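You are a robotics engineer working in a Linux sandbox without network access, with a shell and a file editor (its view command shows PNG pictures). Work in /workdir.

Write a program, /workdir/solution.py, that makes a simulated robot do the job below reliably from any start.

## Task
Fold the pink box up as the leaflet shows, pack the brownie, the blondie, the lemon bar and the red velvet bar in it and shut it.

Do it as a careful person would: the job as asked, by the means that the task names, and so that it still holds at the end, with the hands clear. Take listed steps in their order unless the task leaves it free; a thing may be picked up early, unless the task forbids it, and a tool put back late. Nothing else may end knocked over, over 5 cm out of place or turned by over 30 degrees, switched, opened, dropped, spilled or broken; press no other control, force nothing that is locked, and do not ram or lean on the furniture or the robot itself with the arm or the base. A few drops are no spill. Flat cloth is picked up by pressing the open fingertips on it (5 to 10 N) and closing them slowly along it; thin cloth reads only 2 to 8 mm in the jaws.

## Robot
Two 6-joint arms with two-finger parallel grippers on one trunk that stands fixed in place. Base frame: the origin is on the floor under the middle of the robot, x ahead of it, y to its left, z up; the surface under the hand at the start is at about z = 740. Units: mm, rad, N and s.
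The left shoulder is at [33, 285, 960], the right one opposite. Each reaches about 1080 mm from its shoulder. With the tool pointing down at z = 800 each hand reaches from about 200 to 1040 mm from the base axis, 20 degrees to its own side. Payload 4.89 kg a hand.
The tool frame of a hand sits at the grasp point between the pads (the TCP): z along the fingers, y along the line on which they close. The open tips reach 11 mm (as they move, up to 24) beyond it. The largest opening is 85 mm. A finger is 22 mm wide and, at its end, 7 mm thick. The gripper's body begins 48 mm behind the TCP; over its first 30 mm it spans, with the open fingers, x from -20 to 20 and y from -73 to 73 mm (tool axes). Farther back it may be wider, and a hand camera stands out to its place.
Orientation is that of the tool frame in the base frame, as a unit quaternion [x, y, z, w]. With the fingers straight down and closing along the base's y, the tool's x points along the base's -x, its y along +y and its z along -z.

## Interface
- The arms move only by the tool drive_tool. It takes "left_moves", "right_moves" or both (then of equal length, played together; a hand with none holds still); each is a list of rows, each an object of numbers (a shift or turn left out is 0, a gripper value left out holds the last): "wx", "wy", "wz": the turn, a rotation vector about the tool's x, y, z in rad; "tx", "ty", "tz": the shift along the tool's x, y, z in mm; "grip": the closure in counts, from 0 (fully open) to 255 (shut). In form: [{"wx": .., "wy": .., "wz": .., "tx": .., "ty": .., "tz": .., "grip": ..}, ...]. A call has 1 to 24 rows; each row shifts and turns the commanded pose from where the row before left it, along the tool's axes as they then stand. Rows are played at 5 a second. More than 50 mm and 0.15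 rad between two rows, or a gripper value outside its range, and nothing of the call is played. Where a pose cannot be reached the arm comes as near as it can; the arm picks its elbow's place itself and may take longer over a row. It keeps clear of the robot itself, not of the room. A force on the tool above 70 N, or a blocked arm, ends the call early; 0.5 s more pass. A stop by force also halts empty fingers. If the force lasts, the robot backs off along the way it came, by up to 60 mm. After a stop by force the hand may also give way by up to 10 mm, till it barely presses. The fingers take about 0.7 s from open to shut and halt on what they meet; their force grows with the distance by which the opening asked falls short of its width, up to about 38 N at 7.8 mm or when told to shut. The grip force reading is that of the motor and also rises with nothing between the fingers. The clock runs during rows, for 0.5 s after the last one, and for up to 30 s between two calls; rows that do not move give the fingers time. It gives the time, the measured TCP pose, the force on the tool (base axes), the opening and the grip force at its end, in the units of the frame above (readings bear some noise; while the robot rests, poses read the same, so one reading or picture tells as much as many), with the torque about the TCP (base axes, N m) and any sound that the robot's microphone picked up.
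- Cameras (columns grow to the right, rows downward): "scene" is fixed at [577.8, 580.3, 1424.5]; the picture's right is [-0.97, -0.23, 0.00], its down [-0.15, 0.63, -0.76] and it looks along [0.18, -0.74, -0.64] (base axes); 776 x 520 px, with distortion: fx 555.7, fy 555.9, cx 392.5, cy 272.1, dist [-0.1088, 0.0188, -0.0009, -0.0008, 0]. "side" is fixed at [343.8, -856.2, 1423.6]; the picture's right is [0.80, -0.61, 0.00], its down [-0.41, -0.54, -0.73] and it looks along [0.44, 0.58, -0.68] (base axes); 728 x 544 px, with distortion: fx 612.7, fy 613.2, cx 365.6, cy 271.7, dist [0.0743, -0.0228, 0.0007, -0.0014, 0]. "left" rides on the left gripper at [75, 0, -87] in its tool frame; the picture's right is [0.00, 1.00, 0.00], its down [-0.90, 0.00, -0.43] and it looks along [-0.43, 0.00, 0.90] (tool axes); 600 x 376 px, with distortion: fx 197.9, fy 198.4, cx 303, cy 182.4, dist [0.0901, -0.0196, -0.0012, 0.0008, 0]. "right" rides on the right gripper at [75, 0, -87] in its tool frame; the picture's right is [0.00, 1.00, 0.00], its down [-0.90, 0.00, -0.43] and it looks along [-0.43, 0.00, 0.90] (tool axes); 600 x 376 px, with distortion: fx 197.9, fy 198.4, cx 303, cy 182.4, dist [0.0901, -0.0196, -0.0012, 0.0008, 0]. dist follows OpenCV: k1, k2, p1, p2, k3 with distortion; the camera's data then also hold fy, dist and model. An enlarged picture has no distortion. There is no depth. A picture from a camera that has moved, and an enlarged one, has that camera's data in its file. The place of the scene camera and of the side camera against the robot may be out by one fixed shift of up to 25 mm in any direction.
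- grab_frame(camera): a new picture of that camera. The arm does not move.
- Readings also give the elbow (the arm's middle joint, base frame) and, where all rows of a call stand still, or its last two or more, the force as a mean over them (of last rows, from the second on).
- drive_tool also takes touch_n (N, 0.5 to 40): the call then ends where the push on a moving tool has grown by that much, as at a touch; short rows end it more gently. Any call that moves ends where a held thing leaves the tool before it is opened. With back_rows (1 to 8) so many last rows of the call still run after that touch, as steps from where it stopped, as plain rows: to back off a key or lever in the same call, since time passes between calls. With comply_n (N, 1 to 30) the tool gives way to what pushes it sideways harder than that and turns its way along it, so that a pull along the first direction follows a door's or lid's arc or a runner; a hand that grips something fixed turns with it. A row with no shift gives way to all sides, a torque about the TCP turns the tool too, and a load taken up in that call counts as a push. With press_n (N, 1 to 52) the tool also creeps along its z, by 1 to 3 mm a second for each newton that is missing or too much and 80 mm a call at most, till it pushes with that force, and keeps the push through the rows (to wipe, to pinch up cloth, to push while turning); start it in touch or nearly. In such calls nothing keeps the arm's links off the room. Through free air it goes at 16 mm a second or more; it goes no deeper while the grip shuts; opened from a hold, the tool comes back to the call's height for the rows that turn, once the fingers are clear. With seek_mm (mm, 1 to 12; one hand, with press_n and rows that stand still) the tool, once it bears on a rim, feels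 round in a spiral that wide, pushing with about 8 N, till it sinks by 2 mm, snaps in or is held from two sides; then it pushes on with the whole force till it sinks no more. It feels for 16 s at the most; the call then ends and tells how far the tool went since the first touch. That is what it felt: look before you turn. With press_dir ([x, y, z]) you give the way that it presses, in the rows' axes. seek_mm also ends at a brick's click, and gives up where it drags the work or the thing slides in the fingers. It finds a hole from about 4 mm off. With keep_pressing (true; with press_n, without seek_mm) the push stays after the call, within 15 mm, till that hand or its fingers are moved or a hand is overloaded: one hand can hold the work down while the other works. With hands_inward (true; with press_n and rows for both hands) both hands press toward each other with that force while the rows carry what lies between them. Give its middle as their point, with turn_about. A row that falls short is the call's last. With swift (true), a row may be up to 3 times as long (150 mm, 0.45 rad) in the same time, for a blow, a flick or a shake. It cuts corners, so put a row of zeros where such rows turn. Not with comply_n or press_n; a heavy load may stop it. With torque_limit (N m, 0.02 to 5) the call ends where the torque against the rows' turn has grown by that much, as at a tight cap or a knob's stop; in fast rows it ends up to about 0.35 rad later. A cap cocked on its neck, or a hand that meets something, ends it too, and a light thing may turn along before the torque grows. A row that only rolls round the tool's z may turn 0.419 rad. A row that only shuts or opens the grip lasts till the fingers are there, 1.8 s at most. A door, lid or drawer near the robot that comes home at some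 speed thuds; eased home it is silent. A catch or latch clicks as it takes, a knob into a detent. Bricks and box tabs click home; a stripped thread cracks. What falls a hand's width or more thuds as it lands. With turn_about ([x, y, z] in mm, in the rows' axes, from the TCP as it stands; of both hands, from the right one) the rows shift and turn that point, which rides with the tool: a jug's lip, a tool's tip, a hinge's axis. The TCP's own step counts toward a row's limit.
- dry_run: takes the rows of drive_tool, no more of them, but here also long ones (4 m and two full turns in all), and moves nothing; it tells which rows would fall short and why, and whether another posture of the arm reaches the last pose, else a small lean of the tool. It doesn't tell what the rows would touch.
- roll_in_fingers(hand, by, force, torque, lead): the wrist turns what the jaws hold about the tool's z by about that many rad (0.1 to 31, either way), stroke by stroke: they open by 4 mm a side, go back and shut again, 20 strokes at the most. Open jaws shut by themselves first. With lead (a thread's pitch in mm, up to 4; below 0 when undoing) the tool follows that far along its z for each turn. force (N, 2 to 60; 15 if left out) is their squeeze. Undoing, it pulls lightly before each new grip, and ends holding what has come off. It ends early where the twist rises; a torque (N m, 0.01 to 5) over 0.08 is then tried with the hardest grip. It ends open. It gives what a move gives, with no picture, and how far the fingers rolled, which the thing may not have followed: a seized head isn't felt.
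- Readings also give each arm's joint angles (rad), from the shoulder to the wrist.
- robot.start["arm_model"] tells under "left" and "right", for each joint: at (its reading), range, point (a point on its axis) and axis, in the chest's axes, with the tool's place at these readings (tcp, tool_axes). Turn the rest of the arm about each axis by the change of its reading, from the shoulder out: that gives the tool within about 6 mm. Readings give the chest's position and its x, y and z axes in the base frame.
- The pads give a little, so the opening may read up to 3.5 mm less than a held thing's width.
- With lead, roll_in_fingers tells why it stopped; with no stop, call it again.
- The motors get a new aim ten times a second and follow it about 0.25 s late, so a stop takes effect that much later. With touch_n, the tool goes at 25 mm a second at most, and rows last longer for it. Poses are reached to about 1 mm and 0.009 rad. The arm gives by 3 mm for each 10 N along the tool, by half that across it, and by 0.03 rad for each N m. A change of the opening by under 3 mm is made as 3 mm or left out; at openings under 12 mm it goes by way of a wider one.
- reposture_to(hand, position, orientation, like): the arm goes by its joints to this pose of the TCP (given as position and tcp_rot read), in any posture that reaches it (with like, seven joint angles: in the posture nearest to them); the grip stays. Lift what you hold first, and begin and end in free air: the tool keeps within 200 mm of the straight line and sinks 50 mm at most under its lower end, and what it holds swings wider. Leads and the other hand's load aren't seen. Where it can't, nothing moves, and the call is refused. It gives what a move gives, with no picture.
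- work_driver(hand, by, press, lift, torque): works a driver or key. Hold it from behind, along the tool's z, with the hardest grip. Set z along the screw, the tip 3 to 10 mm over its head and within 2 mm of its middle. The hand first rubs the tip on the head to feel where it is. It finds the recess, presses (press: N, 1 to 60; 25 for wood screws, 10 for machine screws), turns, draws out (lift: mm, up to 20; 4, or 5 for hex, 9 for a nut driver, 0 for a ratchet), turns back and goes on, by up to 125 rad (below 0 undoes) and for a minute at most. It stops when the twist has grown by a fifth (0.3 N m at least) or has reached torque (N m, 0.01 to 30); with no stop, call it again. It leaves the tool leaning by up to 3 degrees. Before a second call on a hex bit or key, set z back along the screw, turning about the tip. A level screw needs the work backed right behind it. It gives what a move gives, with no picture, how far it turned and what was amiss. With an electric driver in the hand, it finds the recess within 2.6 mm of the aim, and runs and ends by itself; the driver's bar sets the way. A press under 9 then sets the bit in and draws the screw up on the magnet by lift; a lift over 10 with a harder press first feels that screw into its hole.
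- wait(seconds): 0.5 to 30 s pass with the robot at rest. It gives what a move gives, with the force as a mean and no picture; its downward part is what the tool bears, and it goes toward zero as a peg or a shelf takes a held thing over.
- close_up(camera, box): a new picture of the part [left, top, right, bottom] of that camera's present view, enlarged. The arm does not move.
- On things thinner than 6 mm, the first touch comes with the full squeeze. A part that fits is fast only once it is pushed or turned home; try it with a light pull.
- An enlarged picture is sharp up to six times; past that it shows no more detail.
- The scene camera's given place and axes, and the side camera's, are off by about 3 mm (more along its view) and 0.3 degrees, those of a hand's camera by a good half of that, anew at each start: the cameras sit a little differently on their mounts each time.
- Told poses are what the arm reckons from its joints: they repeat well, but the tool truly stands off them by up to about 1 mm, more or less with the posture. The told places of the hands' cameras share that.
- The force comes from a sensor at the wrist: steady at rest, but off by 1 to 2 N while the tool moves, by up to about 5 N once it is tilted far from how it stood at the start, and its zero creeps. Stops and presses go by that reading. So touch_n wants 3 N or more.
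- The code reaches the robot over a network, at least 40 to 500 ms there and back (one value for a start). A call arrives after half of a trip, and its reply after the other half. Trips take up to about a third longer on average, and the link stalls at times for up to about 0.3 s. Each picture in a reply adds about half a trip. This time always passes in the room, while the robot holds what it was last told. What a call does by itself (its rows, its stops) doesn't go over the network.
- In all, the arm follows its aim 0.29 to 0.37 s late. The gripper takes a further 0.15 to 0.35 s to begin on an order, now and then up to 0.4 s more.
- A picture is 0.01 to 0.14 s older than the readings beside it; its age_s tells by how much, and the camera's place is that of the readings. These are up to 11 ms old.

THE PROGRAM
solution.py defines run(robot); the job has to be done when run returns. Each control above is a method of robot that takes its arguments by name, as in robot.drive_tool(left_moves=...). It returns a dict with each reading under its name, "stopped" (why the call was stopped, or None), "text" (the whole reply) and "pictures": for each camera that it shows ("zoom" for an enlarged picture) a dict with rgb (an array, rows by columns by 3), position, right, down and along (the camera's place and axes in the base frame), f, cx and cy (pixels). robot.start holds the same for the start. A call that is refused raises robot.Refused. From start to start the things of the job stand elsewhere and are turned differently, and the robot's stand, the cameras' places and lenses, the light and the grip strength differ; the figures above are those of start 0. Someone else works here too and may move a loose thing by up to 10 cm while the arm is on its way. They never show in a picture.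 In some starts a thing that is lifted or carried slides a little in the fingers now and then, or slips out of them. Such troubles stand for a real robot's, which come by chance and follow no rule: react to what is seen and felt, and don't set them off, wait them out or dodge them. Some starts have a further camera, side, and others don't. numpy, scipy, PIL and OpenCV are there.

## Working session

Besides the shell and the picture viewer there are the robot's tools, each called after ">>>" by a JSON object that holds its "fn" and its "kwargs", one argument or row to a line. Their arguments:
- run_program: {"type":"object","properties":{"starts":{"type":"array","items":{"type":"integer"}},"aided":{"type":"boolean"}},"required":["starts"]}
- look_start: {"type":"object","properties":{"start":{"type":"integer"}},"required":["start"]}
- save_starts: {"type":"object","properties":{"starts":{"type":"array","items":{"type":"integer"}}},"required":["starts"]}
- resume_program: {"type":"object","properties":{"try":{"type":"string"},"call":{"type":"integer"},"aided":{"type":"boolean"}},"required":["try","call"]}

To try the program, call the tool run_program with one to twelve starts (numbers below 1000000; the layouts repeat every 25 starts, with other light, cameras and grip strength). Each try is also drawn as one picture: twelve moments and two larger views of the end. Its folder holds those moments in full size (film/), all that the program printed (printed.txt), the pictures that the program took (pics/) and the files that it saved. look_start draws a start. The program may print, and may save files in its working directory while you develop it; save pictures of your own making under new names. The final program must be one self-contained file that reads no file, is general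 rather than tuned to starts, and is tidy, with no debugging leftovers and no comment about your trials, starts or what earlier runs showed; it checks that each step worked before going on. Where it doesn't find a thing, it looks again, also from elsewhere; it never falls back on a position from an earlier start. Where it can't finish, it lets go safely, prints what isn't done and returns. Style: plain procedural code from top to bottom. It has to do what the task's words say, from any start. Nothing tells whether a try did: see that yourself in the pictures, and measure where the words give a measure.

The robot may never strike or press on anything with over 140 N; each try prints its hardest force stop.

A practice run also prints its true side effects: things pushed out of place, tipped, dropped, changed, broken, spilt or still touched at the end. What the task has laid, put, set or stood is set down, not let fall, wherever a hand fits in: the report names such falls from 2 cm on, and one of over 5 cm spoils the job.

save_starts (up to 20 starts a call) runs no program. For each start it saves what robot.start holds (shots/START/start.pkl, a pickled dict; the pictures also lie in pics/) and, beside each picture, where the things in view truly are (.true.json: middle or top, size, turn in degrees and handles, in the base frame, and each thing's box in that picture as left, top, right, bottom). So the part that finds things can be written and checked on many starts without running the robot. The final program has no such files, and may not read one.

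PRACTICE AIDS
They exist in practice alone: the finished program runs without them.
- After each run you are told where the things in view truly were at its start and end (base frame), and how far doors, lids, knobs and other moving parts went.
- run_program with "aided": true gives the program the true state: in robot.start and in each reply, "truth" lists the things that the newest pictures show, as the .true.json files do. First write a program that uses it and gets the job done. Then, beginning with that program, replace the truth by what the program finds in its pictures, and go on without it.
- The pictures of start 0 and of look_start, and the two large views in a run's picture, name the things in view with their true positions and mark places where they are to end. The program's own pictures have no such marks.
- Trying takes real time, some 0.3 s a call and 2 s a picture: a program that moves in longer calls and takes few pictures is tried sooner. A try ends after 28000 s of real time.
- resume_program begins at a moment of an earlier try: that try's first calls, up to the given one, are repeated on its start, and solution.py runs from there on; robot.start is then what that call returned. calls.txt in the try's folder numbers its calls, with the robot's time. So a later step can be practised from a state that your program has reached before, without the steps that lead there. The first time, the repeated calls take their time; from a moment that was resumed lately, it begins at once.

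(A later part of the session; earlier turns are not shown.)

View /workdir/pics/m.png

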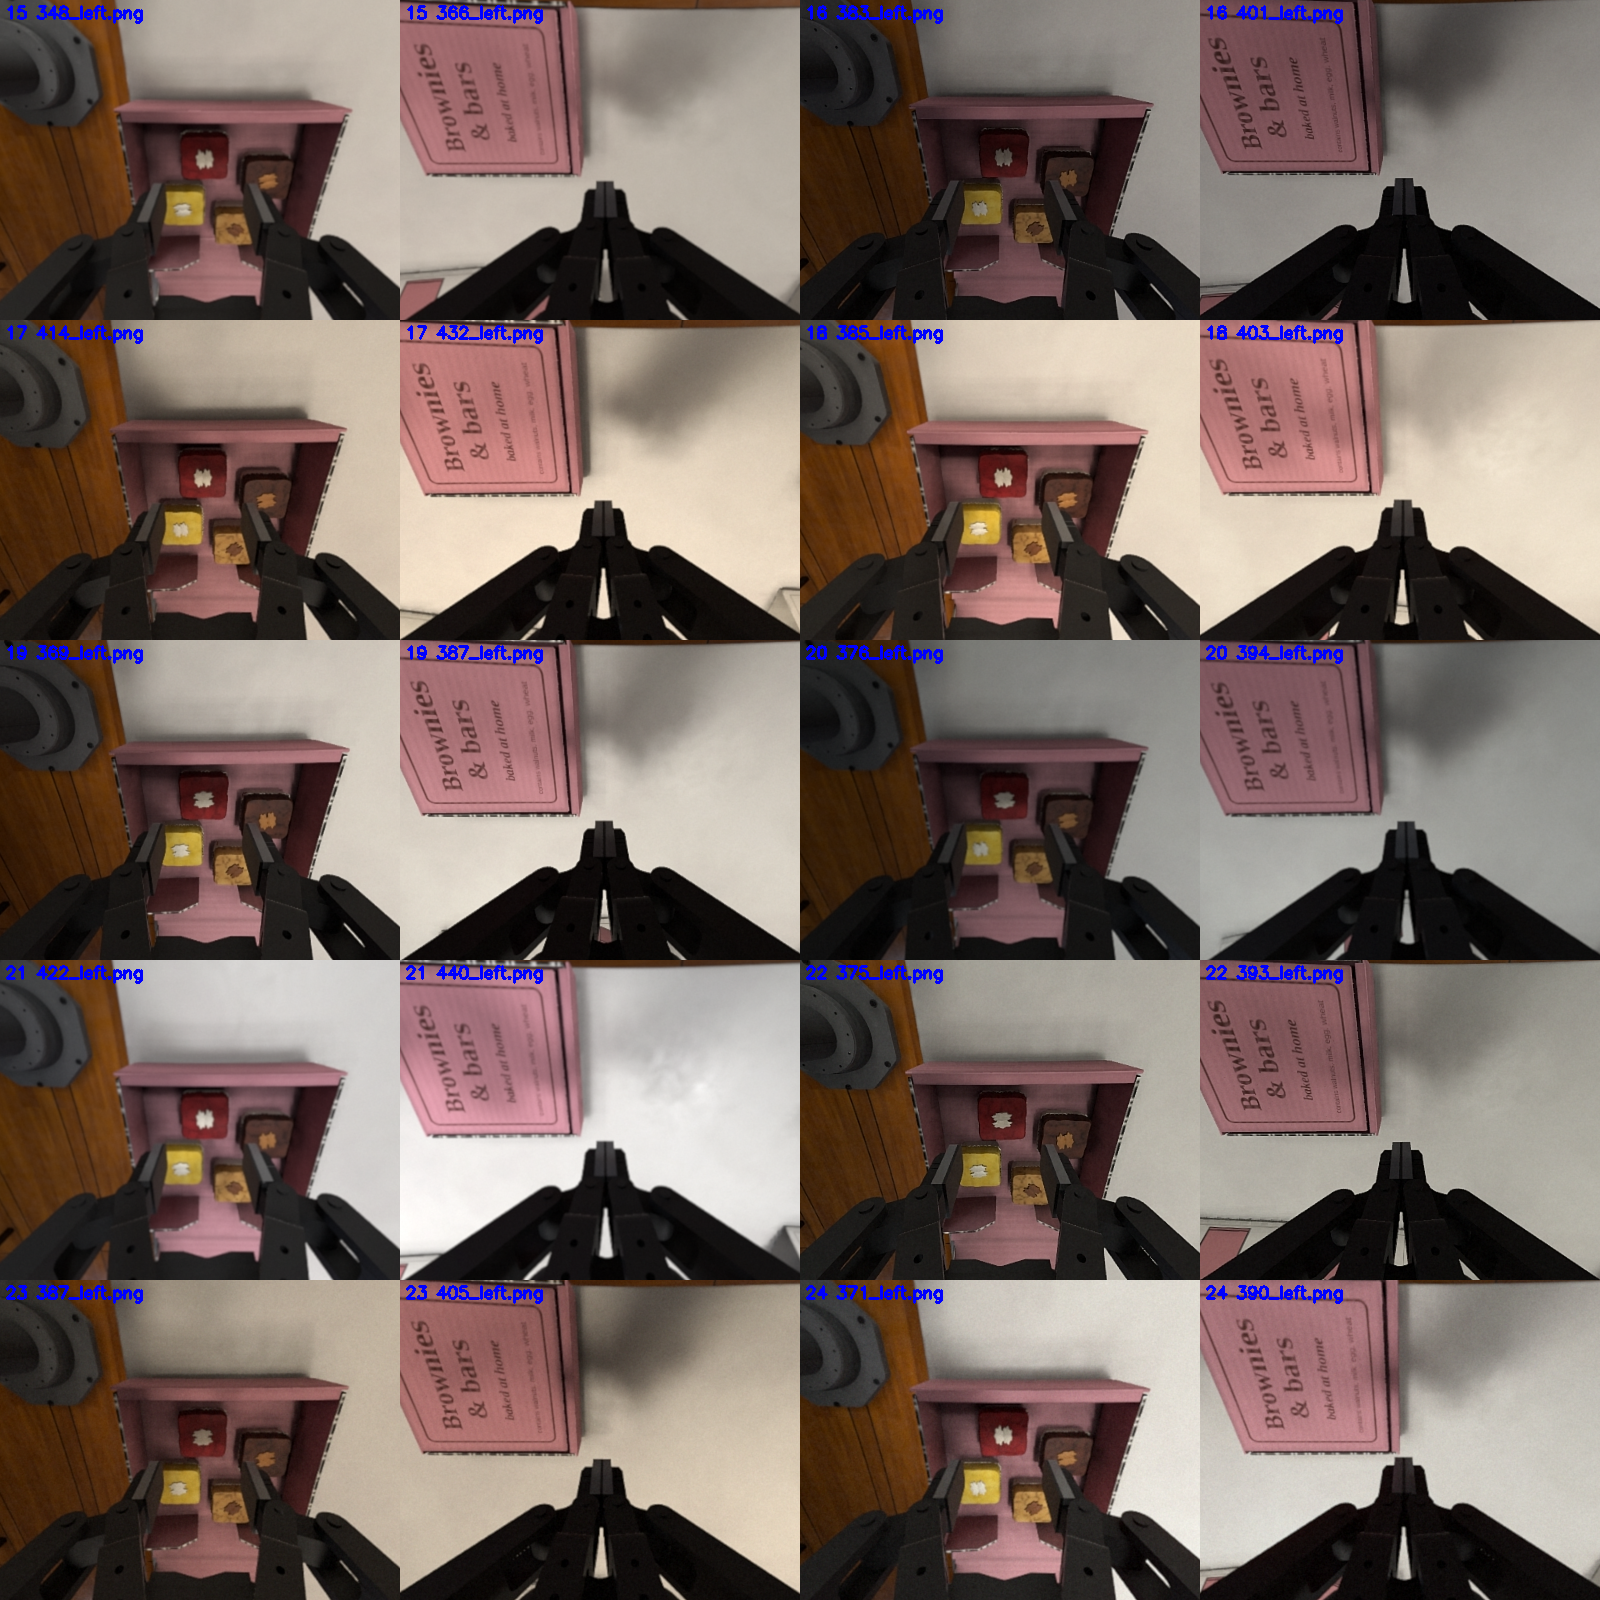

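View /workdir/runs/054_start15/film.png

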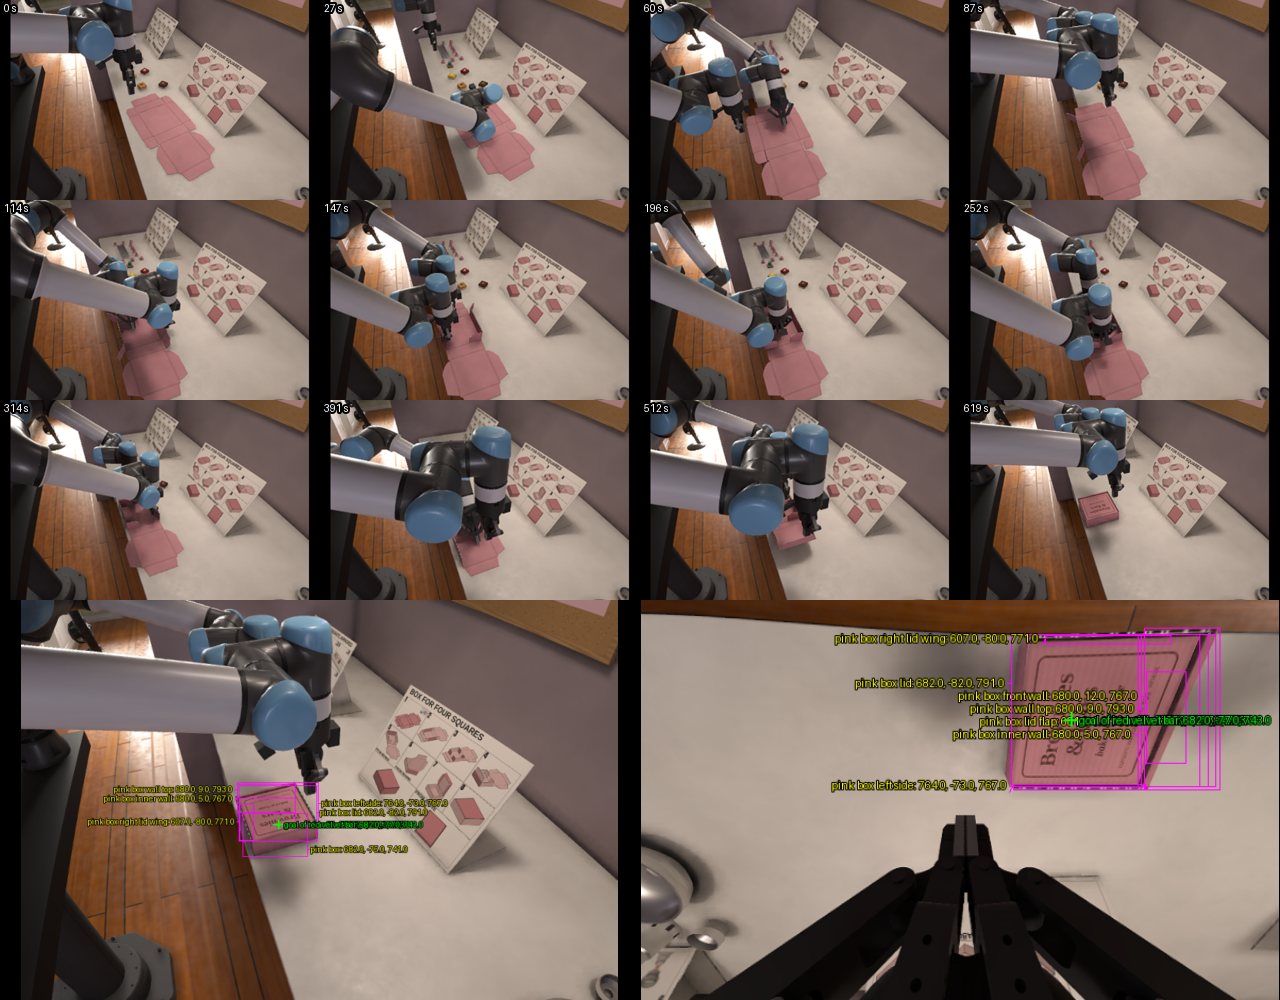

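```bash
cd /workdir; head -5 runs/054_start15/calls.txt; python3 - <<'EOF'
import itertools,re
for s in range(15,25):
    L=[l.split() for l in open(f'/workdir/runs/054_start{s}/calls.txt') if l.strip() and l.split()[0].isdigit()]
    runs=[(int(g[0][0]),len(g)) for k,g in ((k,list(g)) for k,g in itertools.groupby(L,key=lambda x:x[3])) if k=='wait']
    extra={' '.join(x[4:]) for x in L if len(x)>4}
    print(s,len(L),'waits',runs,'pictures',sum(x[3]=='grab_frame' for x in L),extra or '', open(f'/workdir/runs/054_start{s}/printed.txt').read().strip())
EOF
cmp solution.py final_053.py && echo same
```

```text
1 2.5 s drive_tool
2 2.5 s grab_frame
3 2.7 s grab_frame
4 4.6 s drive_tool
5 4.7 s grab_frame
15 321 waits [] pictures 54  The box is folded, packed and shut.
16 353 waits [] pictures 61  The box is folded, packed and shut.
17 381 waits [(294, 1)] pictures 71  The box is folded, packed and shut.
18 356 waits [] pictures 64  The box is folded, packed and shut.
19 341 waits [] pictures 61  The box is folded, packed and shut.
20 346 waits [] pictures 60  The box is folded, packed and shut.
21 389 waits [] pictures 77  The box is folded, packed and shut.
22 344 waits [] pictures 59  The box is folded, packed and shut.
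23 356 waits [] pictures 62  The box is folded, packed and shut.
24 342 waits [] pictures 62  The box is folded, packed and shut.
same
```

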